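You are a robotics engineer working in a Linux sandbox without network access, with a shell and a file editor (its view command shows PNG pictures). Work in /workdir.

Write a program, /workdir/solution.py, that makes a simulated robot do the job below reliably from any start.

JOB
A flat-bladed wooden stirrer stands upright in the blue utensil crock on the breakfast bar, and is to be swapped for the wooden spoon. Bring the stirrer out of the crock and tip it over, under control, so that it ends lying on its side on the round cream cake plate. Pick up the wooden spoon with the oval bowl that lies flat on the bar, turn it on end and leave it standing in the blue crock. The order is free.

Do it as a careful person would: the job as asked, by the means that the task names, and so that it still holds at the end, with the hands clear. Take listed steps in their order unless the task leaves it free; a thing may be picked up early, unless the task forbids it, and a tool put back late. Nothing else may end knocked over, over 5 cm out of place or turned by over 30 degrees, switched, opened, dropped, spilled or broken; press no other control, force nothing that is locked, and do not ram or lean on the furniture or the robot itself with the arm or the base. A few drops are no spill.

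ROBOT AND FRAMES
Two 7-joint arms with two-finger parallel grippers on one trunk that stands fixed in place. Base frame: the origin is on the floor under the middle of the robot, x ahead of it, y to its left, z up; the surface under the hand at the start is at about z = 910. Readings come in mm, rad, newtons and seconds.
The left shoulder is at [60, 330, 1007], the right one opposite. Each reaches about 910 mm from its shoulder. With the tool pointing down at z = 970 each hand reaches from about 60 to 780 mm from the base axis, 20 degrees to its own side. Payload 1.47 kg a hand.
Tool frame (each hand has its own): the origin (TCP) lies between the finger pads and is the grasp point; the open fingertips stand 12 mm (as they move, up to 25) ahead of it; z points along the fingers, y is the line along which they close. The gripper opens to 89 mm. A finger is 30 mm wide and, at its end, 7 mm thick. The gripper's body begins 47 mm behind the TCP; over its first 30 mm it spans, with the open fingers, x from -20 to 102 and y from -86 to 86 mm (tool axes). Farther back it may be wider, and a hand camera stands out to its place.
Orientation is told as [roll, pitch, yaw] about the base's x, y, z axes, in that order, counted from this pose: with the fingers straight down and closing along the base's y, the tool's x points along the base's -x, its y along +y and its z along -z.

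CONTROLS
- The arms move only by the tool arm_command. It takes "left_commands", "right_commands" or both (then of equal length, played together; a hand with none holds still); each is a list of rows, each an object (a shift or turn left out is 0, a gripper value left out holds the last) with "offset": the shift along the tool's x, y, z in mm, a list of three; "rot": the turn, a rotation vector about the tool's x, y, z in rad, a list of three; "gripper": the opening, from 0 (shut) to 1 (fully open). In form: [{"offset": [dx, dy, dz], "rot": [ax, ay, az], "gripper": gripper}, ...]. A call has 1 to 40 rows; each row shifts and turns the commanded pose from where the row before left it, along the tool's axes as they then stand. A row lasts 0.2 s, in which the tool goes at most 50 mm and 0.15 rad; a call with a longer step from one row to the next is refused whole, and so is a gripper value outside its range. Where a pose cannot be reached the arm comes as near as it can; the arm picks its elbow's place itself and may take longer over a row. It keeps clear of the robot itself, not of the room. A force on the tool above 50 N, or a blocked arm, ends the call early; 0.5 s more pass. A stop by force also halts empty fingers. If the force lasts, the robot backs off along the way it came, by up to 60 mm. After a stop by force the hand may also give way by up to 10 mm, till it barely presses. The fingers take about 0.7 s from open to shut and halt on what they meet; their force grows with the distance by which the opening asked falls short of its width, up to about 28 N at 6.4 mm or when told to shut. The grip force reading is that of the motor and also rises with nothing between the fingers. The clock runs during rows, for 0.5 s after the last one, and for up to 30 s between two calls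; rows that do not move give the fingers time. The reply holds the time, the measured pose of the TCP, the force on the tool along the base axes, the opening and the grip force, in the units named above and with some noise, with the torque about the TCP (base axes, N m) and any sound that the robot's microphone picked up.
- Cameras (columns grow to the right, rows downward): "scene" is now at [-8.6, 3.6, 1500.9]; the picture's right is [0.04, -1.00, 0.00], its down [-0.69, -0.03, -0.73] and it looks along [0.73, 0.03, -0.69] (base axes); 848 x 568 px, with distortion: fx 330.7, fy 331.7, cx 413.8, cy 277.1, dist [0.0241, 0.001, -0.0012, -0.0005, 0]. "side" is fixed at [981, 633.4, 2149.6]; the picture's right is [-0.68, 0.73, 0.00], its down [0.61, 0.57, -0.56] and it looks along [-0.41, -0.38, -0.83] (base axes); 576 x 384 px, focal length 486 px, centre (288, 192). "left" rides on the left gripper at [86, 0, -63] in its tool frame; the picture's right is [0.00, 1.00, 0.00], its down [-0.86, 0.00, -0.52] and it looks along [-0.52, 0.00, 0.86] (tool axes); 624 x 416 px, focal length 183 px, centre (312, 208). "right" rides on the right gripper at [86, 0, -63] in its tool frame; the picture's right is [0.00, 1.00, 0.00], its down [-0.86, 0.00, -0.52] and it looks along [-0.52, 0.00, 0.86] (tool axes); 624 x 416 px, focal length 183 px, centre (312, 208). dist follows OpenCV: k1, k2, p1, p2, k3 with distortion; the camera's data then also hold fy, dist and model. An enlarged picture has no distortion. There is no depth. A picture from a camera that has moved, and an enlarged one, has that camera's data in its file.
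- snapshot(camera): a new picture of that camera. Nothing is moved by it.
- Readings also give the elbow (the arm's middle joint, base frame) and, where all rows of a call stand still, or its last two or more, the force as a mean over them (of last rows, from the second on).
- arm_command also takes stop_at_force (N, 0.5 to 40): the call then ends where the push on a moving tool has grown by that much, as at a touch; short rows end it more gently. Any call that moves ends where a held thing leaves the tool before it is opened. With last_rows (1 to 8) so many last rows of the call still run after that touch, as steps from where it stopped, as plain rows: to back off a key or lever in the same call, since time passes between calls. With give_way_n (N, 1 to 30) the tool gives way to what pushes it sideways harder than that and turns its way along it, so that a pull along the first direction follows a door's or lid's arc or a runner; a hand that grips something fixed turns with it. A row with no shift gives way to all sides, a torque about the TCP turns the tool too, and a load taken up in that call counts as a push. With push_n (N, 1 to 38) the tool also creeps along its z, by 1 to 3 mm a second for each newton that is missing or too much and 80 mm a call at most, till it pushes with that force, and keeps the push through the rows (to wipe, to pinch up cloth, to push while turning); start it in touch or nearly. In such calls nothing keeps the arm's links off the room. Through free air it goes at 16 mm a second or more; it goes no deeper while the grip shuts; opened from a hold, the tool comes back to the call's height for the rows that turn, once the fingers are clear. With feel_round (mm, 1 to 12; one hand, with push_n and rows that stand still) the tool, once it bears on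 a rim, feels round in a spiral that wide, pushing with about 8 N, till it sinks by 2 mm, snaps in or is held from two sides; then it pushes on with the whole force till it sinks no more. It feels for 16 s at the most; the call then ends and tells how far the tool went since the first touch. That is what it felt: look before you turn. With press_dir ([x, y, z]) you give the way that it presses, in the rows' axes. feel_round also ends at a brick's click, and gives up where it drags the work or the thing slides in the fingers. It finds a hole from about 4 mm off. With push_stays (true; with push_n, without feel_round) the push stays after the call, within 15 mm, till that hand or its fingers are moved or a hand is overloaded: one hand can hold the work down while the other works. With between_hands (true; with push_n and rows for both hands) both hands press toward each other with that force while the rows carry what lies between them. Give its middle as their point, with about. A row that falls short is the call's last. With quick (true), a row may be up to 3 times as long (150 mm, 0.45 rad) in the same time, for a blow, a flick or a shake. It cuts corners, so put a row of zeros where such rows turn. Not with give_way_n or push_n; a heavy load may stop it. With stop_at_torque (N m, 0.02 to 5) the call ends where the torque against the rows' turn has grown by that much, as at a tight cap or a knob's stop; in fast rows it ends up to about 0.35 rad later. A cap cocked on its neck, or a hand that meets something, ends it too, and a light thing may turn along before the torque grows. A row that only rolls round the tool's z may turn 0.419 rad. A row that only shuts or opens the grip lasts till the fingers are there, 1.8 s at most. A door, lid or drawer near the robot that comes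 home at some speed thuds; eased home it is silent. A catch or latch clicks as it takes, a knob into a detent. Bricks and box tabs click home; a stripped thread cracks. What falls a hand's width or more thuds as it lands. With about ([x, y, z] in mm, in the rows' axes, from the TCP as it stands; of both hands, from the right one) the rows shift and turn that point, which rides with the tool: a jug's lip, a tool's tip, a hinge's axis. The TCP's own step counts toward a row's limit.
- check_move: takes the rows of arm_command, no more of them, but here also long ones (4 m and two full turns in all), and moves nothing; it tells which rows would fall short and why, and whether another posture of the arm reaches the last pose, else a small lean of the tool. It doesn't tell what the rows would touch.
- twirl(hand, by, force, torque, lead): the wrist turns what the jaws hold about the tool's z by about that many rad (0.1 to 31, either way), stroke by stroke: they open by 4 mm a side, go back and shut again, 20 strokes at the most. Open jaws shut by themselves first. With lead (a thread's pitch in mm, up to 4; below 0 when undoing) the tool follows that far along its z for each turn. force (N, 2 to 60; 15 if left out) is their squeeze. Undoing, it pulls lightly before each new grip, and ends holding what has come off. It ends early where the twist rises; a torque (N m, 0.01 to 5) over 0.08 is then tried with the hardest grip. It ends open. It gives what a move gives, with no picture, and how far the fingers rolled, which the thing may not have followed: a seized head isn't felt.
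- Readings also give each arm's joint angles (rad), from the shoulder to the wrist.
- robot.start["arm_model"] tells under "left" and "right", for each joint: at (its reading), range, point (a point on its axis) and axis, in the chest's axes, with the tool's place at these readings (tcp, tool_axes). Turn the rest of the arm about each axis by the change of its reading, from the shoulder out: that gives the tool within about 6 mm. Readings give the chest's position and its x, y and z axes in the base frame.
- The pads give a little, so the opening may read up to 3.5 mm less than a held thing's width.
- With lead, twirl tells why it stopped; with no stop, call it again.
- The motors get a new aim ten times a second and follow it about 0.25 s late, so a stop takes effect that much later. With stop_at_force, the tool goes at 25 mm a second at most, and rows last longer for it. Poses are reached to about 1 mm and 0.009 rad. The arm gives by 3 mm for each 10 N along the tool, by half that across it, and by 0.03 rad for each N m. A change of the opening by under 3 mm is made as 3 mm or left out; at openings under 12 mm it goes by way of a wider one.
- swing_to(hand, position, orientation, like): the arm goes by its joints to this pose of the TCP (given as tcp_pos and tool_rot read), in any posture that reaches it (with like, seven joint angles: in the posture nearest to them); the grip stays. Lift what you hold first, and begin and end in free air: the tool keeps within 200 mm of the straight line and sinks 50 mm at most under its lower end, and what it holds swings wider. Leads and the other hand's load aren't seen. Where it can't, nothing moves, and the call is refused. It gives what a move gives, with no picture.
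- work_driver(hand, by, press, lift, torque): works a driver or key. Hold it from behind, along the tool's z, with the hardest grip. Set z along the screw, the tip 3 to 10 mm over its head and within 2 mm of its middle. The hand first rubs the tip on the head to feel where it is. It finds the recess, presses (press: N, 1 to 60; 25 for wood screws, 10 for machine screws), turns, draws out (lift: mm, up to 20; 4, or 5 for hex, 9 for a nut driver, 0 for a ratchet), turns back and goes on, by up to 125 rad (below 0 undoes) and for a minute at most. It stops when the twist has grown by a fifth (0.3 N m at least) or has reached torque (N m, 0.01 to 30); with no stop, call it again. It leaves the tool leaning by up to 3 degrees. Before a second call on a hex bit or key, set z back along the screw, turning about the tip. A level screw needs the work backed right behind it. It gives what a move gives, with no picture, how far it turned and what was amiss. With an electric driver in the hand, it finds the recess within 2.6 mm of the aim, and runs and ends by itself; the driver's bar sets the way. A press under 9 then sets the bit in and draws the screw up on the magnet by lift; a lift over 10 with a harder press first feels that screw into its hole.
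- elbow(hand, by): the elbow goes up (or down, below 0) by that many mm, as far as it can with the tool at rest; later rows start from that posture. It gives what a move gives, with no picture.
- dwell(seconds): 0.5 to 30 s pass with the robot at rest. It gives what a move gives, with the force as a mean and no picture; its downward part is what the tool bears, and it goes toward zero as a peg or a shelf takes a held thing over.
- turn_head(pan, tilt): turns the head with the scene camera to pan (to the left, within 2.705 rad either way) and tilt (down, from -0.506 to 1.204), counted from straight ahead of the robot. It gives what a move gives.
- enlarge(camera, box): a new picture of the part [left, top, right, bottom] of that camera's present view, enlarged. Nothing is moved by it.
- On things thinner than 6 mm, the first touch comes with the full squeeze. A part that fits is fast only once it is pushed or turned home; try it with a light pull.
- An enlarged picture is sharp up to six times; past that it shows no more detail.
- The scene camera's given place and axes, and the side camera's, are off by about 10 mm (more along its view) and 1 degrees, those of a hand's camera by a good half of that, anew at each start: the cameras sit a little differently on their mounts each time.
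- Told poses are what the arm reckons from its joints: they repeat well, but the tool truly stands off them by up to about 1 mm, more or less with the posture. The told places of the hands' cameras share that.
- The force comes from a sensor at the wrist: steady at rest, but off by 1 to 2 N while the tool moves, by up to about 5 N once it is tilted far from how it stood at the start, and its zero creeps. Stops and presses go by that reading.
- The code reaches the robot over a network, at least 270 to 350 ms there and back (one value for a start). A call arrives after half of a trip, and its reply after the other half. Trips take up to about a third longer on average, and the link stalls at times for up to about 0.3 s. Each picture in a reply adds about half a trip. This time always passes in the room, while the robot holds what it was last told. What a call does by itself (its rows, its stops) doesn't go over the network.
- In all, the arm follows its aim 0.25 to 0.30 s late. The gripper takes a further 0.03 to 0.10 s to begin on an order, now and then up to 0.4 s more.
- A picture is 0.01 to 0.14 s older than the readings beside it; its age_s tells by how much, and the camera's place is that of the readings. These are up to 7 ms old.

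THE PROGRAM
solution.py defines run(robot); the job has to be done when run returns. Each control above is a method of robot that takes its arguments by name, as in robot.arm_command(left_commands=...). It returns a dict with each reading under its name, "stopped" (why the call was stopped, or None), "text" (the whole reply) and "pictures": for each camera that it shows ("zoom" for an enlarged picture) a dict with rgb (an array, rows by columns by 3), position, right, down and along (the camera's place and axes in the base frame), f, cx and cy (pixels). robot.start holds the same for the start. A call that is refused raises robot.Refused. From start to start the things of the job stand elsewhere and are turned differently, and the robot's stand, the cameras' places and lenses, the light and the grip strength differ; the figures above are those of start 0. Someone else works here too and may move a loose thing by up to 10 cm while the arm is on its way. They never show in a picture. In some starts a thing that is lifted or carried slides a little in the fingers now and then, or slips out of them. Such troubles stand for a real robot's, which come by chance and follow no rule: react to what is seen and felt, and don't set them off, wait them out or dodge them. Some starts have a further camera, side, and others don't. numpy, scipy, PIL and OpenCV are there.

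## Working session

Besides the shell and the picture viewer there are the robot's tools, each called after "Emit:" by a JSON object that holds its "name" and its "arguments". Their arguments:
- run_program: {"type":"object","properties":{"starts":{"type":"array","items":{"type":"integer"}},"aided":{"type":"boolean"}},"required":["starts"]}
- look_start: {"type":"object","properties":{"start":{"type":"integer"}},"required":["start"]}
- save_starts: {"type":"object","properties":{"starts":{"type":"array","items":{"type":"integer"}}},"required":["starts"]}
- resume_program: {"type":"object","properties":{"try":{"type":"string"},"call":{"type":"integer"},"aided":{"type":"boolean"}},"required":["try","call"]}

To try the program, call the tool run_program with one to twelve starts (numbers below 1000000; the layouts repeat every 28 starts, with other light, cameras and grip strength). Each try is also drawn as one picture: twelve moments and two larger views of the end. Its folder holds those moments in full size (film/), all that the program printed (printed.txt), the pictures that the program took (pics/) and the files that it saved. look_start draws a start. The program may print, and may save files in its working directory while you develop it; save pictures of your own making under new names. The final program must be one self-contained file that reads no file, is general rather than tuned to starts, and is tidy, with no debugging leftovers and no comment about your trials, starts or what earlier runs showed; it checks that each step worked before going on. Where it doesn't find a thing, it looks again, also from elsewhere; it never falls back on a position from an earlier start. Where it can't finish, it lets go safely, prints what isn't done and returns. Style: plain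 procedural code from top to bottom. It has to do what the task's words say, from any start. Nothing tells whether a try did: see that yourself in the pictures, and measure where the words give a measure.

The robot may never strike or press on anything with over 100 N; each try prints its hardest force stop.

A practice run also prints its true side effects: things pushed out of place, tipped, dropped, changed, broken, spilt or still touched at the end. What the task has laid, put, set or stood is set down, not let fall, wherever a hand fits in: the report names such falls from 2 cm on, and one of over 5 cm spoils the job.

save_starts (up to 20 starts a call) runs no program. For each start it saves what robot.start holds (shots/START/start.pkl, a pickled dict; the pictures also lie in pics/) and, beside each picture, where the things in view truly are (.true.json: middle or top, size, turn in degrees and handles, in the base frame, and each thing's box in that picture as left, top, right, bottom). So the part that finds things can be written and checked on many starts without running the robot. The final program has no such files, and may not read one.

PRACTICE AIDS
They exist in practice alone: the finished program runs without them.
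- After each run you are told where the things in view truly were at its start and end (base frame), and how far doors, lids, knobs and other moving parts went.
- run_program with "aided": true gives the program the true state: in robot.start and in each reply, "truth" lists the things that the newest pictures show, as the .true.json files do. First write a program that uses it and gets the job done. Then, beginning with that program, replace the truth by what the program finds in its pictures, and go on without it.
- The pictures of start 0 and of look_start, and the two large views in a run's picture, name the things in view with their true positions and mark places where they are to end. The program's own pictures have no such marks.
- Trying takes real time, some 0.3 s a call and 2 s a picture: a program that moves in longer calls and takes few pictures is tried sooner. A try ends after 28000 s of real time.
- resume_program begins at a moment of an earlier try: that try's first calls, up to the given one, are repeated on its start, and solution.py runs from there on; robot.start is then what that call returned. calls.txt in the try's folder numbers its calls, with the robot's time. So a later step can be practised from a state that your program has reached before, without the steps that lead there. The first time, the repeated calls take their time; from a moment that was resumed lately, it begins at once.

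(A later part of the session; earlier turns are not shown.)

Emit:
{"name": "run_program", "arguments": {"starts": [1033,2072,3137,4102,5230,6316,7417,8549,9682,10754,11807,12957]}}

```text
start 1033: the program ran to its end; ended at 187 s after 105 calls; force stops 0; side effects: none; picture: runs/020_start1033/film.png
truly, at the start (base frame, mm): wooden spatula middle [605.0, 147.0, 1068.0], turned 25.0 degrees; cake plate middle [515.0, -295.0, 919.0], turned 180.0 degrees; wooden spoon middle [785.0, 432.0, 918.0], turned -100.0 degrees; utensil crock middle [560.0, 132.0, 990.0], turned 159.0 degrees; honey pot middle [697.0, -214.0, 975.0], turned 180.0 degrees
truly, at the end (base frame, mm): wooden spatula middle [515.0, -293.0, 933.0], turned 78.0 degrees; cake plate middle [515.0, -295.0, 919.0], turned 180.0 degrees; wooden spoon middle [567.0, 181.0, 1068.0], turned 85.0 degrees; utensil crock middle [560.0, 132.0, 990.0], turned 159.0 degrees; honey pot middle [697.0, -214.0, 975.0], turned 180.0 degrees
truly, parts that move: frother button slides from 0 (shut) to 2 (open) mm: -0 at the start, -0 to -0 on the way, -0 at the end
Done: the stirrer lies on the plate and the spoon stands in the crock.

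start 2072: the program ran to its end; ended at 175 s after 100 calls; force stops 0; side effects: none; picture: runs/020_start2072/film.png
truly, at the start (base frame, mm): wooden spatula middle [513.0, 110.0, 1068.0], turned -132.0 degrees; cake plate middle [427.0, -283.0, 919.0], turned -3.0 degrees; wooden spoon middle [520.0, 379.0, 918.0], turned -162.0 degrees; utensil crock middle [548.0, 142.0, 990.0], turned 2.0 degrees; honey pot middle [647.0, -263.0, 975.0], turned 180.0 degrees; oil cruet middle [716.0, -177.0, 985.0], turned -180.0 degrees
truly, at the end (base frame, mm): wooden spatula middle [429.0, -280.0, 933.0], turned 49.0 degrees; cake plate middle [427.0, -283.0, 919.0], turned -2.0 degrees; wooden spoon middle [545.0, 190.0, 1063.0], turned 98.0 degrees; honey pot middle [647.0, -263.0, 975.0], turned 180.0 degrees; utensil crock middle [548.0, 142.0, 990.0], turned 3.0 degrees
Done: the stirrer lies on the plate and the spoon stands in the crock.

start 3137: the program ran to its end; ended at 182 s after 107 calls; force stops 0; side effects: none; picture: runs/020_start3137/film.png
truly, at the start (base frame, mm): wooden spatula middle [541.0, 131.0, 1068.0], turned 111.0 degrees; cake plate middle [415.0, -345.0, 919.0], turned 180.0 degrees; wooden spoon middle [729.0, 423.0, 918.0], turned -52.0 degrees; utensil crock middle [553.0, 85.0, 990.0], turned -115.0 degrees; honey pot middle [597.0, -264.0, 975.0], turned 180.0 degrees; oil cruet middle [666.0, -178.0, 985.0], turned 180.0 degrees; pepper grinder middle [675.0, -241.0, 979.0], turned 180.0 degrees
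truly, at the end (base frame, mm): wooden spatula middle [416.0, -341.0, 933.0], turned 100.0 degrees; cake plate middle [417.0, -344.0, 919.0], turned 179.0 degrees; wooden spoon middle [562.0, 134.0, 1068.0], turned 78.0 degrees; honey pot middle [597.0, -264.0, 975.0], turned 180.0 degrees; pepper grinder middle [675.0, -241.0, 979.0], turned 180.0 degrees; oil cruet middle [666.0, -178.0, 985.0], turned 180.0 degrees; oil pourer middle [723.0, -350.0, 980.0], turned 136.0 degrees; utensil crock middle [552.0, 86.0, 990.0], turned -116.0 degrees
truly, parts that move: frother button slides from 0 (shut) to 2 (open) mm: -0 at the start, -0 to -0 on the way, -0 at the end
Done: the stirrer lies on the plate and the spoon stands in the crock.

start 4102: the program ran to its end; ended at 200 s after 111 calls; force stops 0; side effects: none; picture: runs/020_start4102/film.png
truly, at the start (base frame, mm): wooden spatula middle [770.0, 7.0, 1068.0], turned 58.0 degrees; cake plate middle [497.0, -312.0, 919.0], turned 92.0 degrees; wooden spoon middle [518.0, 358.0, 918.0], turned -11.0 degrees
truly, at the end (base frame, mm): wooden spatula middle [500.0, -314.0, 933.0], turned -60.0 degrees; cake plate middle [497.0, -312.0, 919.0], turned 92.0 degrees; wooden spoon middle [698.0, -3.0, 1067.0], turned 151.0 degrees; honey pot middle [697.0, -263.0, 975.0], turned 180.0 degrees
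Done: the stirrer lies on the plate and the spoon stands in the crock.

start 5230: the program ran to its end; ended at 198 s after 111 calls; force stops 0; side effects: none; picture: runs/020_start5230/film.png
truly, at the start (base frame, mm): wooden spatula middle [697.0, 17.0, 1068.0], turned -82.0 degrees; cake plate middle [389.0, -269.0, 919.0], turned -81.0 degrees; wooden spoon middle [525.0, 279.0, 918.0], turned 31.0 degrees; honey pot middle [597.0, -264.0, 975.0], turned 180.0 degrees; oil cruet middle [666.0, -178.0, 985.0], turned 180.0 degrees; pepper grinder middle [675.0, -241.0, 979.0], turned 180.0 degrees; utensil crock middle [695.0, 65.0, 990.0], turned 52.0 degrees
truly, at the end (base frame, mm): wooden spatula middle [391.0, -266.0, 933.0], turned 50.0 degrees; cake plate middle [389.0, -269.0, 919.0], turned -81.0 degrees; wooden spoon middle [650.0, 42.0, 1067.0], turned -151.0 degrees; honey pot middle [597.0, -264.0, 975.0], turned 180.0 degrees; pepper grinder middle [675.0, -241.0, 979.0], turned 180.0 degrees; oil cruet middle [666.0, -178.0, 985.0], turned 180.0 degrees; oil pourer middle [723.0, -350.0, 980.0], turned 136.0 degrees
Done: the stirrer lies on the plate and the spoon stands in the crock.

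start 6316: the program ran to its end; ended at 877 s after 503 calls; force stops 0; side effects: none; picture: runs/020_start6316/film.png
truly, at the start (base frame, mm): wooden spatula middle [752.0, 128.0, 1068.0], turned -52.0 degrees; cake plate middle [465.0, -345.0, 919.0], turned 180.0 degrees; wooden spoon middle [485.0, 304.0, 918.0], turned 162.0 degrees; honey pot middle [647.0, -264.0, 975.0], turned 180.0 degrees; oil cruet middle [716.0, -178.0, 985.0], turned 180.0 degrees
truly, at the end (base frame, mm): wooden spatula middle [752.0, 128.0, 1068.0], turned -52.0 degrees; cake plate middle [465.0, -345.0, 919.0], turned 180.0 degrees; wooden spoon middle [485.0, 304.0, 918.0], turned 162.0 degrees; honey pot middle [647.0, -264.0, 975.0], turned 180.0 degrees
Setback: the right arm took another posture than the one that was meant
Setback: the right arm took another posture than the one that was meant
Setback: the right arm took another posture than the one that was meant
Setback: the right arm took another posture than the one that was meant
Setback: the right arm took another posture than the one that was meant
Setback: the right arm took another posture than the one that was meant
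Setback: the right arm took another posture than the one that was meant
Setback: the right arm took another posture than the one that was meant
Setback: the right arm took another posture than the one that was meant
Setback: the right arm took another posture than the one that was meant
Setback: the right arm took another posture than the one that was meant
Setback: the right arm took another posture than the one that was meant
Setback: the right arm took another posture than the one that was meant
Setback: the right arm took another posture than the one that was meant
Setback: the right arm took another posture than the one that was meant
Setback: the right arm took another posture than the one that was meant
Setback: the right arm took another posture than the one that was meant
Setback: the right arm took another posture than the one that was meant
Setback: the right arm took another posture than the one that was meant
Setback: the right arm took another posture than the one that was meant
Setback: the right arm took another posture than the one that was meant
Setback: the right arm took another posture than the one that was meant
Setback: the right arm took another posture than the one that was meant
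Setback: the right arm took another posture than the one that was meant
Setback: the right arm took another posture than the one that was meant
Setback: the right arm took another posture than the one that was meant
Setback: the right arm took another posture than the one that was meant
Setback: the right arm took another posture than the one that was meant
Setback: the right arm took another posture than the one that was meant
Setback: the right arm took another posture than the one that was meant
Not done: the stirrer was not seen to lie on the plate.
Not done: the spoon was not seen to stand in the crock.

start 7417: the program ran to its end; ended at 190 s after 105 calls; force stops 0; side effects: none; picture: runs/020_start7417/film.png
truly, at the start (base frame, mm): wooden spatula middle [605.0, 147.0, 1068.0], turned 25.0 degrees; cake plate middle [515.0, -295.0, 919.0], turned 180.0 degrees; wooden spoon middle [785.0, 432.0, 918.0], turned -100.0 degrees; utensil crock middle [560.0, 132.0, 990.0], turned 159.0 degrees
truly, at the end (base frame, mm): wooden spatula middle [517.0, -294.0, 933.0], turned 79.0 degrees; cake plate middle [515.0, -295.0, 919.0], turned -180.0 degrees; wooden spoon middle [565.0, 182.0, 1068.0], turned 81.0 degrees; utensil crock middle [561.0, 132.0, 990.0], turned 160.0 degrees; honey pot middle [697.0, -214.0, 975.0], turned 180.0 degrees
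truly, parts that move: frother button slides from 0 (shut) to 2 (open) mm: -0 at the start, -0 to -0 on the way, -0 at the end
Done: the stirrer lies on the plate and the spoon stands in the crock.

start 8549: the program ran to its end; ended at 189 s after 104 calls; force stops 0; side effects: none; picture: runs/020_start8549/film.png
truly, at the start (base frame, mm): wooden spatula middle [324.0, -39.0, 1068.0], turned -168.0 degrees; cake plate middle [415.0, -395.0, 919.0], turned 180.0 degrees; wooden spoon middle [474.0, 192.0, 918.0], turned -157.0 degrees; utensil crock middle [372.0, -34.0, 990.0], turned -34.0 degrees; honey pot middle [597.0, -314.0, 975.0], turned 180.0 degrees
truly, at the end (base frame, mm): wooden spatula middle [415.0, -394.0, 933.0], turned 70.0 degrees; cake plate middle [415.0, -395.0, 919.0], turned 180.0 degrees; wooden spoon middle [395.0, 9.0, 1068.0], turned 62.0 degrees; honey pot middle [597.0, -314.0, 975.0], turned 180.0 degrees; utensil crock middle [372.0, -34.0, 990.0], turned -34.0 degrees; pepper grinder middle [675.0, -291.0, 979.0], turned 180.0 degrees; oil cruet middle [666.0, -228.0, 985.0], turned 180.0 degrees
truly, parts that move: frother button slides from 0 (shut) to 2 (open) mm: -0 at the start, -0 to -0 on the way, -0 at the end
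Done: the stirrer lies on the plate and the spoon stands in the crock.

start 9682: the program ran to its end; ended at 195 s after 114 calls; force stops 0; side effects: none; picture: runs/020_start9682/film.png
truly, at the start (base frame, mm): wooden spatula middle [697.0, 17.0, 1068.0], turned -82.0 degrees; cake plate middle [389.0, -269.0, 919.0], turned -81.0 degrees; wooden spoon middle [525.0, 279.0, 918.0], turned 31.0 degrees
truly, at the end (base frame, mm): wooden spatula middle [389.0, -266.0, 933.0], turned 50.0 degrees; cake plate middle [389.0, -269.0, 919.0], turned -81.0 degrees; wooden spoon middle [657.0, 96.0, 1068.0], turned 149.0 degrees; honey pot middle [597.0, -264.0, 975.0], turned 180.0 degrees; pepper grinder middle [675.0, -241.0, 979.0], turned 180.0 degrees; oil cruet middle [666.0, -178.0, 985.0], turned 180.0 degrees; oil pourer middle [723.0, -350.0, 980.0], turned 136.0 degrees
Done: the stirrer lies on the plate and the spoon stands in the crock.

start 10754: the program ran to its end; ended at 188 s after 106 calls; force stops 0; side effects: none; picture: runs/020_start10754/film.png
truly, at the start (base frame, mm): wooden spatula middle [518.0, 161.0, 1068.0], turned 141.0 degrees; cake plate middle [465.0, -345.0, 919.0], turned 180.0 degrees; wooden spoon middle [507.0, 328.0, 918.0], turned -149.0 degrees; utensil crock middle [551.0, 127.0, 990.0], turned -85.0 degrees; honey pot middle [647.0, -264.0, 975.0], turned 180.0 degrees; oil cruet middle [716.0, -178.0, 985.0], turned 180.0 degrees; pepper grinder middle [725.0, -241.0, 979.0], turned 180.0 degrees
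truly, at the end (base frame, mm): wooden spatula middle [469.0, -341.0, 933.0], turned 70.0 degrees; cake plate middle [465.0, -345.0, 919.0], turned 180.0 degrees; wooden spoon middle [548.0, 176.0, 1069.0], turned 100.0 degrees; honey pot middle [647.0, -264.0, 975.0], turned 180.0 degrees; utensil crock middle [551.0, 127.0, 990.0], turned -85.0 degrees
truly, parts that move: frother button slides from 0 (shut) to 2 (open) mm: -0 at the start, -0 to -0 on the way, -0 at the end
Done: the stirrer lies on the plate and the spoon stands in the crock.

start 11807: the program ran to its end; ended at 182 s after 103 calls; force stops 0; side effects: none; picture: runs/020_start11807/film.png
truly, at the start (base frame, mm): wooden spatula middle [616.0, 127.0, 1068.0], turned 175.0 degrees; cake plate middle [386.0, -291.0, 919.0], turned -174.0 degrees; wooden spoon middle [389.0, 141.0, 918.0], turned -17.0 degrees; pot of utensils top [663.0, 118.0, 920.0], turned -51.0 degrees
truly, at the end (base frame, mm): wooden spatula middle [388.0, -291.0, 933.0], turned 50.0 degrees; cake plate middle [386.0, -291.0, 919.0], turned -174.0 degrees; wooden spoon middle [656.0, 166.0, 1064.0], turned 103.0 degrees; pot of utensils top [663.0, 118.0, 920.0], turned -51.0 degrees; honey pot middle [597.0, -264.0, 975.0], turned 180.0 degrees; pepper grinder middle [675.0, -241.0, 979.0], turned 180.0 degrees; oil cruet middle [666.0, -178.0, 985.0], turned 180.0 degrees; oil pourer middle [723.0, -350.0, 980.0], turned 136.0 degrees
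Done: the stirrer lies on the plate and the spoon stands in the crock.

start 12957: the program ran to its end; ended at 384 s after 215 calls; force stops 0; side effects: none; picture: runs/020_start12957/film.png
truly, at the start (base frame, mm): wooden spatula middle [698.0, 67.0, 1068.0], turned -177.0 degrees; cake plate middle [427.0, -273.0, 919.0], turned 94.0 degrees; wooden spoon middle [558.0, 322.0, 918.0], turned 60.0 degrees
truly, at the end (base frame, mm): wooden spatula middle [429.0, -272.0, 933.0], turned 50.0 degrees; cake plate middle [427.0, -273.0, 919.0], turned 94.0 degrees; wooden spoon middle [708.0, 91.0, 1060.0], turned 150.0 degrees; honey pot middle [647.0, -314.0, 975.0], turned 180.0 degrees; oil cruet middle [716.0, -228.0, 985.0], turned 180.0 degrees; pepper grinder middle [725.0, -291.0, 979.0], turned 180.0 degrees
Setback: the spoon slipped out of the left hand
Setback: the spoon slipped out of the left hand
Setback: the spoon slipped out of the left hand
Setback: the spoon slipped out of the left hand
Done: the stirrer lies on the plate and the spoon stands in the crock.
```

```bash
cd /workdir && sed -n '1,75p' runs/020_start6316/calls.txt | awk '{printf "%s %s %s | ", $1,$2,$4} END{print ""}'
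```

```text
1 1.0 arm_command | 2 2.4 arm_command | 3 5.1 swing_to | 4 6.5 swing_to | 5 8.0 swing_to | 6 9.4 swing_to | 7 10.8 swing_to | 8 12.3 swing_to | 9 12.6 snapshot | 10 16.0 swing_to | 11 17.6 swing_to | 12 19.2 swing_to | 13 19.5 snapshot | 14 21.4 turn_head | 15 21.7 snapshot | 16 22.2 snapshot | 17 22.7 snapshot | 18 24.3 enlarge | 19 26.0 enlarge | 20 28.1 arm_command | 21 34.7 swing_to | 22 36.2 swing_to | 23 37.8 swing_to | 24 41.0 swing_to | 25 44.4 swing_to | 26 45.9 swing_to | 27 48.2 swing_to | 28 49.9 swing_to | 29 51.4 swing_to | 30 53.0 swing_to | 31 55.0 arm_command | 32 56.3 turn_head | 33 56.7 snapshot | 34 57.2 snapshot | 35 57.7 snapshot | 36 59.2 enlarge | 37 60.7 enlarge | 38 62.7 arm_command | 39 67.3 swing_to | 40 69.2 swing_to | 41 71.8 swing_to | 42 74.8 swing_to | 43 76.4 swing_to | 44 78.0 swing_to | 45 79.6 swing_to | 46 81.2 swing_to | 47 82.8 swing_to | 48 84.2 arm_command | 49 85.6 turn_head | 50 85.9 snapshot | 51 86.4 snapshot | 52 86.9 snapshot | 53 88.2 enlarge | 54 89.9 enlarge | 55 92.0 arm_command | 56 97.0 swing_to | 57 98.8 swing_to | 58 101.4 swing_to | 59 103.2 swing_to | 60 105.0 swing_to | 61 107.4 swing_to | 62 109.0 swing_to | 63 111.0 arm_command | 64 113.2 swing_to | 65 114.7 turn_head | 66 115.0 snapshot | 67 115.5 snapshot | 68 116.0 snapshot | 69 117.3 enlarge | 70 118.6 enlarge | 71 120.6 arm_command | 72 124.6 swing_to | 73 126.5 swing_to | 74 129.4 swing_to | 75 132.5 swing_to | 
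```

View /workdir/runs/020_start6316/film.png

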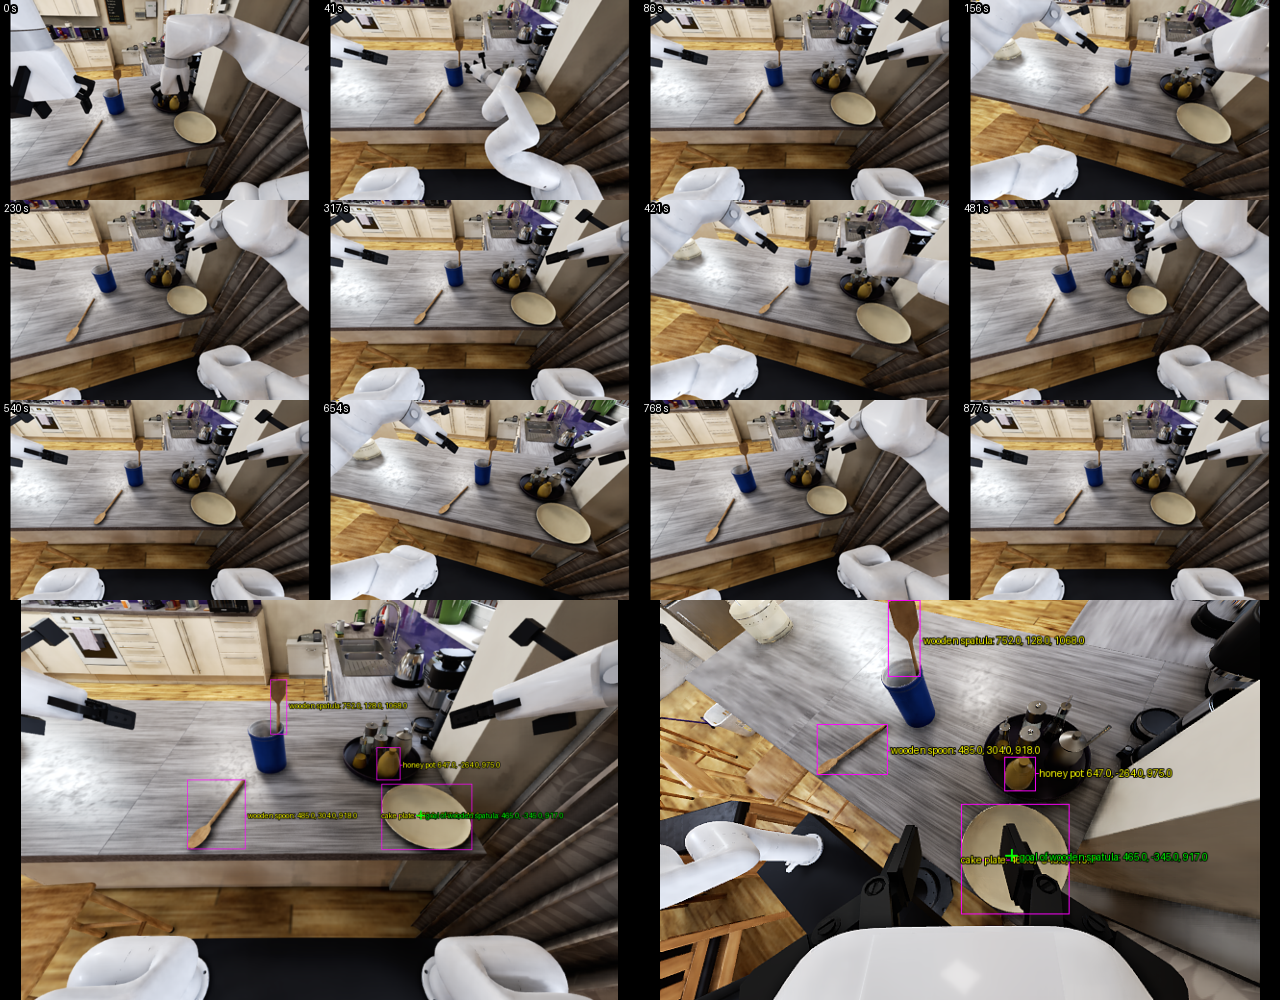

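```bash
cd /workdir && cat src/c_motion.py
```

```text
# ---------------------------------------------------------------- the arms and what is in their way

def read_arm(start, hand):
    model, chest, axes = start['arm_model'][hand], np.array(start['chest position']), np.array(start['chest axes'])
    axis, tool_axes = unit(np.array(model['axis']) @ axes), np.array(model['tool_axes']) @ axes
    return dict(at=np.array(model['at']), range=np.array(model['range']), axis=axis,
                point=np.array(model['point']) @ axes + chest, skew=np.cross(np.eye(3), axis[:, None]),
                tool=pose(np.array(model['tcp']) @ axes + chest, tool_axes[0], tool_axes[2]))


def forward(arm, q):
    """Tool poses, joint places and joint axes for rows of joint angles."""
    angle = (q - arm['at'])[..., None, None]
    m, points, axes = np.tile(np.eye(4), (len(q), 1, 1)), [], []
    for i, (point, skew) in enumerate(zip(arm['point'], arm['skew'])):
        points.append(m[:, :3, :3] @ point + m[:, :3, 3])
        axes.append(m[:, :3, :3] @ arm['axis'][i])
        turn = np.eye(3) + np.sin(angle[:, i]) * skew + (1 - np.cos(angle[:, i])) * (skew @ skew)
        m[:, :3, :3] = m[:, :3, :3] @ turn
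        m[:, :3, 3] = points[-1] - m[:, :3, :3] @ point
    return m @ arm['tool'], np.stack(points, 1), np.stack(axes, 1)


def inverse(arm, goals, q, rounds):
    """Joint angles for the goals, by the least change from q, and whether they get there."""
    for _ in range(rounds):
        tool, points, axes = forward(arm, q)
        turn = Rotation.from_matrix(goals[:, :3, :3] @ np.swapaxes(tool[:, :3, :3], 1, 2)).as_rotvec()
        error = np.c_[(goals - tool)[:, :3, 3] / 300, turn]
        effect = np.concatenate([np.cross(axes, tool[:, None, :3, 3] - points) / 300, axes], 2)
        damped = np.swapaxes(effect, 1, 2) @ effect + 1e-3 * np.eye(6)
        step = (effect @ np.linalg.solve(damped, error[..., None]))[..., 0]
        step *= np.minimum(1, 0.4 / (abs(step).max(1, keepdims=True) + 1e-9))
        q = np.clip(q + step, arm['range'][:, 0] + 0.15, arm['range'][:, 1] - 0.15)
    return q, norm(error) < 0.005


def fingertip(opening):
    """How far the fingertips stand ahead of the TCP."""
    return np.sqrt(55 ** 2 - (35.5 - (FULL_OPENING - opening) / 2) ** 2) - 30


def utensil_balls(place):
    """Balls that cover a utensil with this pose: their middles and radii."""
    handle = [[s, 0, 0, 9] for s in range(5, 230, 22)]
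    balls = np.array(handle + [[s, y, 0, 13] for s in (250, 270, 288) for y in (-17, 0, 17)])
    return apply(place, balls[:, :3]), balls[:, 3]


def body_balls(w, hand, q, opening):
    """Balls that cover the arm, the gripper's body and the fingers: middles and radii of each group."""
    tool, points, axes = forward(w['arm'][hand], q)
    sign = 1 if hand == 'right' else -1
    shoulder, elbow, wrist = points[:, 1], points[:, 3], points[:, 4]
    upper, fore, across, hinge = points[:, 2] - shoulder, sign * axes[:, 4], sign * axes[:, 3], sign * axes[:, 5]
    bend = wrist - 342 * fore
    arm = [(shoulder + 0.35 * upper + sign * 80 * axes[:, 1], 45), (shoulder + 0.45 * upper, 55),
           (shoulder + 0.75 * upper, 55), (elbow + 60 * across, 48), (elbow, 55), (elbow - 85 * across, 50),
           (bend + 85 * fore - 85 * across, 50), (bend + 90 * fore, 48), (bend + 150 * fore, 48),
           (bend + 210 * fore, 48), (bend + 275 * fore - 40 * hinge, 45), (wrist - 70 * hinge, 45), (wrist, 55),
           (points[:, 6] - 97 * tool[:, :3, 2], 50), (points[:, 6] - 45 * tool[:, :3, 2], 45)]
    half, tip = opening / 2, fingertip(opening)
    one_side = np.array([[0, 22, -88, 40], [-42, 15, -93, 22], [-42, 15, -120, 22], [97, 8, -68, 22],
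                         [0, half + 24, -55, 18], [0, half + 10, tip - 45, 17]])
    body = np.r_[[[0, 0, -150, 48], [70, 0, -105, 15]], one_side, one_side * [1, -1, 1, 1]]
    fingers = np.array([[x, s * (half + 4), tip - z, 9] for s in (-1, 1) for x in (-7, 7) for z in (8, 24)])
    return ((np.stack([p for p, _ in arm], 1), np.array([r + 12 for _, r in arm])),
            (apply(tool, body[:, :3]), body[:, 3]), (apply(tool, fingers[:, :3]), fingers[:, 3])), tool


def gap_to_balls(balls, others):
    (a, ra), (b, rb) = balls, others
    square = (a * a).sum(-1)[..., None] + (b * b).sum(-1)[..., None, :] - 2 * a @ np.swapaxes(b, -1, -2)
    return (np.sqrt(np.maximum(square, 0)) - ra[:, None] - rb).min((-1, -2))


def gap_to_corner(balls, a, b):
    """Gap between balls and the solid where both of these distances are negative."""
    return (np.hypot(np.maximum(a, 0), np.maximum(b, 0)) + np.minimum(np.maximum(a, b), 0) - balls[1]).min(-1)


def gap_to_drum(balls, middle, radius, top):
    return gap_to_corner(balls, norm(balls[0][..., :2] - middle) - radius, balls[0][..., 2] - top)


def clearance(w, hand, q, opening, working=False):
    """Least gap to the surroundings in each posture. While working, the contacts that the work needs don't count."""
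    (arm, body, fingers), tool = body_balls(w, hand, q, opening)
    load = [utensil_balls(tool @ held_pose(w['grip']))] if w['holder'] == hand else []
    beside = body_balls(w, other_than(hand), joints(w, other_than(hand))[None], FULL_OPENING)[0]
    head = np.array([[-30, 0, z] for z in range(950, 1450, 70)] + [[-40, 0, 1500]]), np.array([60] * 8 + [120])
    front, end = w['corner']
    gaps = [gap_to_balls(part, (arm[0][:, :9], arm[1][:9])) for part in [body, fingers] + load]
    for part in [arm, body, fingers] + load:
        x, y, z = np.moveaxis(part[0], -1, 0)
        gaps += [gap_to_balls(part, (thing[0], thing[1] + 25)) for thing in (*beside[:2], head)]
        gaps += [(y - (end - CURTAIN_GAP) - part[1]).min(-1), gap_to_corner(part, y - end, front + PILLAR_BACK - x),
                 gap_to_drum(part, *w['clutter']), (x - REAR_LIMIT - part[1]).min(-1)]
        if w['crock'] is None:
            continue
        if not working or part is arm or part is body:
            gaps += [(z - BAR_Z - part[1]).min(-1), gap_to_drum(part, w['plate'], PLATE_RADIUS, PLATE_TOP)]
        if not working or part is arm or part is body or part is fingers:
            gaps.append(gap_to_drum(part, w['crock'], CROCK_RADIUS, CROCK_TOP))
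        if w['standing'] is not None and not (working and w['at_crock']):
            gaps.append(gap_to_balls(part, utensil_balls(w['standing'])) - 10)
    return np.min(gaps, 0)


def crowding(gap):
    """The cost of passing things this closely."""
    return 3 * np.maximum(0, 1 - gap / 35) ** 2 + FORBIDDEN * (gap < 2)


def joint_room(arm, q):
    return np.minimum(q - arm['range'][:, 0], arm['range'][:, 1] - q)


def awkwardness(arm, q):
    """The cost of postures near a joint's limit, with a straight elbow or with a folded wrist."""
    strain = np.maximum(0, np.c_[0.5 - joint_room(arm, q), 1.0 - q[:, 3], q[:, 5] - 2.2])
    return 10 * (strain ** 2).sum(1) + (q ** 2) @ [0.1, 0.2, 0.15, 0, 0.08, 0, 0.02]


# ---------------------------------------------------------------- moving

def other_than(hand):
    return 'left' if hand == 'right' else 'right'


def joints(w, hand):
    return np.array(w['now'][hand + '_joint angles'])


def tool_pose(w, hand):
    axes = Rotation.from_euler('xyz', w['now'][hand + '_tool_rot']).as_matrix() @ TOOL_DOWN
    return pose(np.array(w['now'][hand + '_tcp_pos']), axes[:, 0], axes[:, 2])


def opening_of(w, hand):
    return w['now'][hand + '_opening']


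def command(w, hand, control, may_touch, arguments):
    """Run one moving control and check how it went. Tells whether it ended on a touch."""
    w['bias'].pop(hand, None)
    try:
        reply = control(**arguments)
    except w['robot'].Refused as refusal:
        raise Declined(f'the {hand} arm declined a move: {refusal}')
    w['now'].update(reply)
    if w['holder'] == hand and opening_of(w, hand) < 4:
        w['holder'] = None
        raise Setback(f'the {w["kind"]} slipped out of the {hand} hand')
    if reply['stopped'] and not (may_touch and 'as much as was asked' in reply['stopped']):
        raise Setback(reply['stopped'])
    return bool(reply['stopped'])


def play(w, hand, rows, **arguments):
    arguments[hand + '_commands'] = rows
    return command(w, hand, w['robot'].arm_command, 'stop_at_force' in arguments, arguments)


def set_opening(w, hand, opening):
    play(w, hand, [dict(gripper=opening / FULL_OPENING)])


def glide(w, hand, goal, step=20.0, **arguments):
    """Move the tool along a straight line. Tells whether it ended on a touch."""
    here = tool_pose(w, hand)
    turn = Rotation.from_matrix(here[:3, :3].T @ goal[:3, :3]).as_rotvec()
    count = int(np.clip(np.ceil(max(norm((goal - here)[:3, 3]) / step, norm(turn) / 0.08)), 1, 40))
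    rows = [dict(offset=((goal - here)[:3, 3] @ between(here, goal, i / count)[:3, :3] / count).tolist(),
                 rot=(turn / count).tolist()) for i in range(count)]
    touched = play(w, hand, rows, **arguments)
    if not touched and norm((goal - tool_pose(w, hand))[:3, 3]) > 8:
        raise Setback(f'the {hand} hand fell short of its goal')
    return touched


def find_route(w, hand, goal):
    """Postures that lead to the goal through free air, with a load kept over the bar; None if there are none."""
    here, opening, share = joints(w, hand), opening_of(w, hand), np.linspace(0, 3, 37)
    blend = np.maximum(0, 1 - abs(share[:, None] - np.arange(4)))
    straight = np.linspace(here, goal, 4)
    end_gaps = clearance(w, hand, straight[[0, 3]], opening)
    allowance = np.maximum(0, np.maximum(30 - end_gaps[0] - 70 * share, 30 - end_gaps[1] - 70 * (3 - share)))

    def knots(detours):
        return straight + np.pad(detours.reshape(-1, 2, 7), [(0, 0), (1, 1), (0, 0)])

    def risk(detours):
        q = (blend @ knots(detours)).reshape(-1, 7)
        gap = clearance(w, hand, q, opening).reshape(len(detours), -1) + allowance
        place = forward(w['arm'][hand], q)[0][:, :3, 3].reshape(len(detours), -1, 3)
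        overhang = np.maximum(0, w['corner'][0] + 70 - place[..., 0]).max(1) * (w['holder'] == hand)
        at_limit = (joint_room(w['arm'][hand], q) < 0.12).reshape(len(detours), -1, 7)[:, 4:-4].any((1, 2))
        cost = crowding(gap.min(1) - 10) + crowding(gap - 10).mean(1) + overhang / 40 + FORBIDDEN * at_limit
        return cost, norm(np.diff(place, axis=1)).sum(1)

    def score(detours):
        cost, length = risk(detours)
        return -cost - length / 500 - 0.3 * norm(detours)

    best = np.zeros((1, 14))
    if risk(best)[0][0] > 0.3:
        guesses = RANDOM.normal(0, 1, (200, 14)) * RANDOM.uniform(0.05, 0.6, (200, 1))
        guesses[:, 7:] += guesses[:, :7] * 0.7
        best = evolve(score, np.r_[best, guesses], 14, 40)[0][:1]
    if risk(best)[0][0] >= FORBIDDEN:
        return None
    corners, route = (knots(best)[0] if best.any() else straight[[0, 3]]), []
    for a, b in zip(corners, corners[1:]):
        route += list(np.linspace(a, b, int((abs(b - a) / SWING_STEP).max()) + 2)[1:])
    return route


def swing(w, hand, q):
    """Go to a nearby posture by the joints; if the arm declines, lead the tool along the same way, feeling ahead."""
    way = forward(w['arm'][hand], np.linspace(joints(w, hand), q, 4)[1:])[0]
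    with warnings.catch_warnings():
        warnings.simplefilter('ignore')
        angles = Rotation.from_matrix(way[-1, :3, :3] @ TOOL_DOWN).as_euler('xyz')
    try:
        command(w, hand, w['robot'].swing_to, False,
                dict(hand=hand, position=way[-1, :3, 3].tolist(), orientation=angles.tolist(), like=q.tolist()))
    except Declined:
        if any(glide(w, hand, goal, stop_at_force=8) for goal in way):
            raise Setback(f'the {hand} hand met something on its way')
    if abs(joints(w, hand) - q).max() > 1.2:
        raise Setback(f'the {hand} arm took another posture than the one that was meant')


def rank_postures(w, hand, stages, price):
    """Options and starting postures from which all stages can be reached in straight moves, best first."""
    arm, here, opening = w['arm'][hand], joints(w, hand), opening_of(w, hand)
    odds = np.exp(-0.6 * (price - price.min()))
    option = RANDOM.choice(len(price), min(2000, 120 * len(price)), p=odds / odds.sum())
    seeds = scatter([0.2, -0.1, 0, 1.6, 0, 0.7, 0], [0.9, 0.6, 1.1, 0.4, 1.6, 1.3, 2.4], len(option))
    seeds[::4] = here
    for rounds in (22, 12, 12):
        q, reached = inverse(arm, stages[0, option], seeds, rounds)
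        cost = price[option] + 0.2 * norm(q - here) + crowding(clearance(w, hand, q, opening) - 8)
        cost += FORBIDDEN * ~reached
        walk, worst, gap = q, awkwardness(arm, q), np.full(len(q), np.inf)
        for a, b in zip(stages[:, option], stages[1:, option]):
            for share in (1 / 3, 2 / 3, 1):
                before, (walk, reached) = walk, inverse(arm, between(a, b, share), walk, 5)
                cost += FORBIDDEN * ~reached + 5 * np.maximum(0, abs(walk - before).max(1) - 0.35)
                worst = np.maximum(worst, awkwardness(arm, walk))
                gap = np.minimum(gap, clearance(w, hand, walk, opening, working=True))
        cost += worst + crowding(gap + np.clip(gap, 0, 20))
        order = np.argsort(cost)[:50]
        ranking = [(option[i], q[i]) for i in order if cost[i] < FORBIDDEN]
        option, seeds = np.tile(option[order], 8), np.tile(q[order], (8, 1))
        seeds[len(order):] += RANDOM.normal(0, 0.25, seeds[len(order):].shape)
    return ranking


def travel(w, hand, stages, price):
    """Go to the first stage of the best option; stages holds a pose for each stage and option. Returns the option."""
    for option, q in rank_postures(w, hand, stages, price)[::12]:
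        route = find_route(w, hand, q)
        if route is not None:
            for posture in route:
                swing(w, hand, posture)
            return option
    raise NoWay(f'no clear way was found for the {hand} arm')
```

```bash
cd /workdir && cat src/e_task.py
```

```text
# ---------------------------------------------------------------- the steps of the job

def park(w, hand, view):
    """Bring a hand high up to its own side, its camera looking over the bar. Each view is from another place."""
    side = 1 if hand == 'left' else -1
    x, y, facing, dip = [(400, 330, 25, 40), (450, 230, 30, 50), (440, 300, 10, 42)][view % 3]
    goal = pose(xyz(x, side * y + 40, PARK_Z), heading(-side * facing, 90 - dip), heading(-side * (facing + 15), -dip))
    if abs(goal - tool_pose(w, hand)).max() > 3:
        travel(w, hand, goal[None, None], np.zeros(1))


def line_up(w, hand, options, look_again):
    """Go to the first and second stage of the best option, looking again at each.

    Starts over if the looks show that things are no longer where they were. Returns the option's stages.
    """
    for _ in range(5):
        stages, price = options()
        option = travel(w, hand, stages, price)
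        planned = stages[:, option]
        for stage in (0, 1):
            look_again()
            fresh, fresh_price = options()
            if norm((fresh[:, option] - planned)[1:, :3, 3]).max() > 22 or fresh_price[option] > price[option] + 0.8:
                break
            planned = fresh[:, option]
            if stage == 1:
                return planned
            w['exit'] = (hand, planned[0])
            if glide(w, hand, planned[1], stop_at_force=7):
                raise Setback(f'the {hand} hand met something on its way in')
        back_off(w)
    raise Setback('things kept moving')


def back_off(w):
    """Leave the work the way the hand came; an empty hand opens and draws straight back."""
    if w['exit'] is not None:
        (hand, goal), w['exit'] = w['exit'], None
        if w['holder'] != hand:
            set_opening(w, hand, max(opening_of(w, hand), 40))
            goal = tool_pose(w, hand) @ shift(z=-80)
        glide(w, hand, goal)


def close_on(w, hand, kind, place):
    """Shut the fingers on the handle of the utensil that has this pose, and note how it sits in them."""
    held = np.linalg.inv(tool_pose(w, hand)) @ place
    along, twist = -held[0, 3] / held[0, 0], (azimuth_of(held[1:3, 1]) + 90) % 180 - 90
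    grip = np.array([along, 0, held[2, 3] + along * held[2, 0], -np.degrees(np.arcsin(held[2, 0])), twist])
    play(w, hand, [dict(gripper=0), dict(gripper=0)])
    if not 6 < opening_of(w, hand) < 18:
        raise Setback(f'the fingers missed the handle of the {kind}')
    w.update(holder=hand, kind=kind, grip=grip)
    w['set_down'].discard(kind)
    w['lay_at'].pop(kind, None)
    if 'spoon' not in w['set_down']:
        w['in_crock'] = kind
    measure_load(w, hand, (14, 2.5, 12, 0, 40))


def lift(w, hand, goal):
    w['exit'] = (hand, goal)
    glide(w, hand, goal, step=11)
    w['exit'] = None


def let_go(w, hand):
    """Open the fingers little by little, so that the utensil settles, and draw back."""
    w['holder'] = None
    for opening in (15, 20, 27, 38):
        set_opening(w, hand, opening)
    glide(w, hand, tool_pose(w, hand) @ shift(z=-85), step=10)
    w['exit'] = None


def over_crock(w, facing, lean):
    """Poses of a utensil with its foot just over the crock, leaning back towards the hand."""
    return pose(xyz(*w['crock'], CROCK_TOP + 40), heading(facing + 180, 90 - lean), heading(facing))


def take_standing(w, hand):
    """Grip the handle of what stands in the crock, just under its head and from the side, and lift it out."""
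    kind, shoulder = w['in_crock'], w['arm'][hand]['point'][1, :2]
    facing, tilt, lean = grid(azimuth_of(w['crock'] - shoulder) + np.arange(-110, 111, 10), [0, 8, 16], [0, 22])
    along = (GRIP_STANDING if kind == 'stirrer' else GRIP_LYING) + 50 * (1 - w['standing'][2, 0])
    from_utensil = np.linalg.inv(held_pose(np.stack(np.broadcast_arrays(along, 0, 12, tilt, 0), -1)))

    def options():
        grasp = pose(w['standing'][:3, 3], w['standing'][:3, 0], heading(facing)) @ from_utensil
        twist = (azimuth_of(w['standing'][:3, 2]) - facing + 90) % 180 - 90
        camera_gap = heading(tilt) @ [62, -115, 0] - 29 * abs(np.sin(np.radians(twist)))
        price = 0.9 * (twist / 45) ** 2 + tilt / 60 + lean / 60 + np.maximum(0, 18 - camera_gap) / 4
        lifted = over_crock(w, facing, lean) @ from_utensil
        return np.array([grasp @ shift(z=-135), grasp @ shift(z=-50), grasp, lifted]), price

    def look_again():
        pictures = [look(w, camera) for camera in (hand, 'scene', other_than(hand))]
        with suppress(NotSeen):
            w['crock'] = find_crock(pictures, w['crock'], 120)
        standing = find_standing(w, pictures[:1] + pictures)
        if standing is None:
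            raise NotSeen(f'the {kind} was not seen in the crock')
        w['standing'] = standing

    w['at_crock'] = True
    set_opening(w, hand, 60)
    stages = line_up(w, hand, options, look_again)
    if glide(w, hand, stages[2], stop_at_force=5):
        raise Setback('the hand met something at the crock')
    set_opening(w, hand, 20)
    close_on(w, hand, kind, w['standing'])
    w['standing'] = None
    lift(w, hand, stages[3])


def take_lying(w, hand, kind, row):
    """Grip a lying utensil's handle from above, with the camera on the side of its head, and lift it."""
    along, tilt, lean = grid(GRIP_LYING - np.array([0, 15, 45, 80]), [-10, -5, 0, 5, 10], np.arange(-16, 17, 4))
    from_utensil = roll(180) @ np.linalg.inv(held_pose(np.stack(np.broadcast_arrays(along, 0, 19, tilt, lean), -1)))
    row = row.copy()

    def options():
        grasp = lying_pose(row) @ from_utensil
        price = (tilt / 6) ** 2 + (lean / 8) ** 2 + (GRIP_LYING - along) / 12
        return np.array([grasp @ shift(z=-120), grasp @ shift(z=-40), grasp, shift(z=70) @ grasp]), price

    def look_again():
        picture = look(w, hand)
        fits = [refit_lying(picture, kind, row, span) for span in ([25, 25, 8, 6, 3], [120, 120, 25, 45, 12])]
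        row[:], quality = fits[int(fits[1][1] > fits[0][1] + 0.03)]
        if quality < 0.3:
            raise NotSeen(f'the {kind} was not seen under the hand')

    w['at_crock'] = False
    set_opening(w, hand, 44)
    stages = line_up(w, hand, options, look_again)
    on_bar = row[2] < BAR_Z + 14 and norm(stages[2, :2, 3] - w['plate']) > PLATE_RADIUS + 20
    if glide(w, hand, stages[2] @ shift(z=-10), stop_at_force=5):
        raise Setback(f'the hand met something over the {kind}')
    # The fingers of a leaning hand get further down once they are nearly shut.
    for opening in (28, 16):
        set_opening(w, hand, opening)
        glide(w, hand, stages[2] @ shift(z=14 if on_bar else 7), step=1.2, stop_at_force=3.5)
    if on_bar:
        row[2], row[4] = BAR_Z + 8, 1
    close_on(w, hand, kind, lying_pose(row))
    lift(w, hand, stages[3])


def lay_down(w, hand, on_plate):
    """Tip the utensil in the hand over and lay it level across the plate, or else on a free part of the bar."""
    spots = ([0], [0]) if on_plate else (w['corner'][0] + [170, 290], np.arange(-150, 500, 100))
    x, y, facing, slope = grid(*spots, np.arange(0, 360, 10), [0, -4, 4])

    def options():
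        middle = xyz(*w['plate'], PLATE_TOP) if on_plate else xyz(x, y, BAR_Z)
        room = np.minimum(norm(middle[..., :2] - w['crock']) - 220, norm(middle[..., :2] - w['plate']) - 290)
        price = abs(slope) / 2 + (0 if on_plate else 10.0 * (room < 0) + abs(y) / 200)
        twist = w['grip'][4] - np.clip(w['grip'][4], -22, 22)
        rise = slope + np.degrees((28 * abs(np.sin(np.radians(twist))) - 3) / 260)
        middle = middle + (HANDLE_RADIUS + 130 * np.radians(abs(rise[:, None]))) * UP
        laid = pose(middle, heading(facing, rise), -UP) @ roll(twist) @ shift(-LENGTH / 2)
        laid = laid @ np.linalg.inv(held_pose(w['grip']))
        return np.array([shift(z=120) @ laid, shift(z=35) @ laid, laid, laid @ shift(z=-85)]), price

    def look_again():
        measure_load(w, hand)
        if on_plate:
            w['plate'] = find_plate([look(w, hand)], w['plate'], 120)

    w['at_crock'] = False
    measure_load(w, hand)
    stages = line_up(w, hand, options, look_again)
    if not glide(w, hand, shift(z=12) @ stages[2], stop_at_force=2.5):
        glide(w, hand, shift(z=-12) @ stages[2], step=1.2, stop_at_force=2.5)
    if tool_pose(w, hand)[2, 3] > stages[2, 2, 3] + 22:
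        raise Setback(f'the {w["kind"]} met something on its way down')
    w['lay_at'][w['kind']] = (stages[2] @ held_pose(w['grip']) @ shift(LENGTH / 2))[:2, 3]
    if on_plate:
        w['set_down'].add('stirrer')
    if 'spoon' not in w['set_down']:
        w['in_crock'] = None
    let_go(w, hand)


def stand_in_crock(w, hand):
    """Turn the spoon on end and lower it until it stands on the crock's floor, leaning towards the hand and the rim."""
    shoulder = w['arm'][hand]['point'][1, :2]
    facing, way, lean = grid(azimuth_of(w['crock'] - shoulder) + np.arange(-110, 111, 10), [0, -20, 20], [0, 22])
    stances = np.stack(np.broadcast_arrays(facing + 180 + way, 48, 30, 0, 180 - way), -1)

    def options():
        from_utensil = np.linalg.inv(held_pose(w['grip'] * [1, 1, 1, 1, 0]))
        seated, over = standing_pose(w['crock'], stances) @ from_utensil, over_crock(w, facing, lean) @ from_utensil
        poised = shift(z=20) @ seated
        price = lean / 60 + abs(way) / 20
        return np.array([over, between(over, poised, 0.09), poised, seated, seated @ shift(z=-85)]), price

    def look_again():
        measure_load(w, hand)
        w['crock'] = find_crock([look(w, camera) for camera in w['bias']], w['crock'], 120)

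    w['at_crock'] = True
    measure_load(w, hand)
    stages = line_up(w, hand, options, look_again)
    if not glide(w, hand, stages[2], stop_at_force=6):
        glide(w, hand, shift(z=-25) @ stages[3], step=1.2, stop_at_force=3.5)
    if tool_pose(w, hand)[2, 3] > stages[3, 2, 3] + 30:
        raise Setback('the spoon met something on its way into the crock')
    aimed_at, w['crock'] = w['crock'], find_crock([look(w, camera) for camera in w['bias']], w['crock'], 120)
    if norm(w['crock'] - aimed_at) > 25:
        raise Setback('the crock is no longer round the spoon')
    w['set_down'].add('spoon')
    w['standing'] = stages[3] @ held_pose(w['grip'])
    let_go(w, hand)


def take(w, kind, lying):
    """Pick a utensil up from wherever it is, with the hand that suits best or else with the other one."""
    for hand in (w['hand_for'][kind], other_than(w['hand_for'][kind])):
        try:
            return take_lying(w, hand, kind, lying[kind]) if kind in lying else take_standing(w, hand)
        except NoWay as trouble:
            print('Setback:', trouble)
            back_off(w)
            park(w, hand, 0)
    raise Setback(f'neither hand gets at the {kind}')


def put(w):
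    """Bring the utensil in the hand to its place; if there is no way there, lay it down for a new grip."""
    try:
        if w['kind'] == 'stirrer':
            lay_down(w, w['holder'], on_plate=True)
        else:
            stand_in_crock(w, w['holder'])
    except NoWay as trouble:
        print('Setback:', trouble)
        if w['kind'] == 'spoon':
            w['hand_for']['spoon'] = other_than(w['holder'])
        back_off(w)
        lay_down(w, w['holder'], on_plate=False)


def look_round(w, view):
    """Park both hands and see what is left to do. Returns the utensils that lie about."""
    for hand in sorted(w['arm'], key=lambda name: tool_pose(w, name)[2, 3]):
        park(w, hand, view)
        if opening_of(w, hand) < FULL_OPENING - 3:
            set_opening(w, hand, FULL_OPENING)
        if hand not in w['mount']:
            w['mount'][hand] = find_mount(w, hand)
    w['robot'].turn_head(pan=[0.0, 0.25, -0.25][view % 3], tilt=0.8)
    lying = survey(w, ['scene', 'left', 'scene', 'right'][view % 4])
    w['undone'] = []
    if not ('stirrer' in w['set_down'] and 'stirrer' in lying and norm(lying['stirrer'][:2] - w['plate']) < 55):
        w['undone'].append('stirrer')
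    if not (w['in_crock'] == 'spoon' and w['standing'] is not None):
        w['undone'].append('spoon')
    return lying


def next_step(w, view):
    """Look at how things stand and do what is due next. Returns True once nothing is left to do."""
    if w['holder'] is None:
        lying = look_round(w, view)
        in_view = list(lying) + [w['in_crock']] * (w['standing'] is not None)
        if w['undone']:
            kind = w['undone'][0]
            if kind not in in_view and view > 4 and w['standing'] is None:
                kind = w['undone'][-1]
            if kind not in in_view:
                raise NotSeen(f'the {kind} was not found')
        elif w['may_redo'] and ('spoon' not in w['set_down'] or w['standing'][2, 0] < np.cos(np.radians(24))):
            kind, w['may_redo'] = 'spoon', False
        else:
            return True
        take(w, kind, lying)
        w['undone'] = w['undone'] or [kind]
    put(w)
    return False


def give_up(w):
    """Lay down what is still in a hand, get the hands clear and tell what is not done."""
    for _ in range(3):
        try:
            back_off(w)
            if w['holder'] is not None:
                lay_down(w, w['holder'], on_plate=False)
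            for hand in w['arm']:
                park(w, hand, 0)
            break
        except Setback as trouble:
            print('Setback:', trouble)
    aims = dict(stirrer='lie on the plate', spoon='stand in the crock')
    for kind in w['undone']:
        print(f'Not done: the {kind} was not seen to {aims[kind]}.')


def run(robot):
    start = robot.start
    w = dict(robot=robot, now=dict(start), arm={hand: read_arm(start, hand) for hand in ('left', 'right')},
             first={}, grey={}, mount={}, bias={}, holder=None, kind=None, exit=None, at_crock=False,
             crock=None, tray=None, standing=None, stance=None, in_crock='stirrer', lay_at={},
             hand_for=dict(stirrer='right', spoon='left'), set_down=set(), undone=['stirrer', 'spoon'], may_redo=True)
    # Until the bar has been seen, the arms keep above everything that may stand on it.
    w.update(corner=np.array([270.0, -430.0]), clutter=(np.array([1250.0, 0.0]), 1000.0, PARK_Z - 60))
    for hand in w['arm']:
        picture = dict(start['pictures'][hand])
        w['first'][hand] = in_tool_frame(add_colours(picture, bar_grey(picture)), tool_pose(w, hand))
    doubt = 0
    for _ in range(30):
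        try:
            back_off(w)
            for hand in w['arm']:
                if hand not in w['mount']:
                    glide(w, hand, shift(z=max(0.0, PARK_Z - tool_pose(w, hand)[2, 3])) @ tool_pose(w, hand))
            if next_step(w, doubt // 3):
                print('Done: the stirrer lies on the plate and the spoon stands in the crock.')
                return
        except Setback as trouble:
            print('Setback:', trouble)
            doubt += 3 if isinstance(trouble, NotSeen) else 1
    give_up(w)
```

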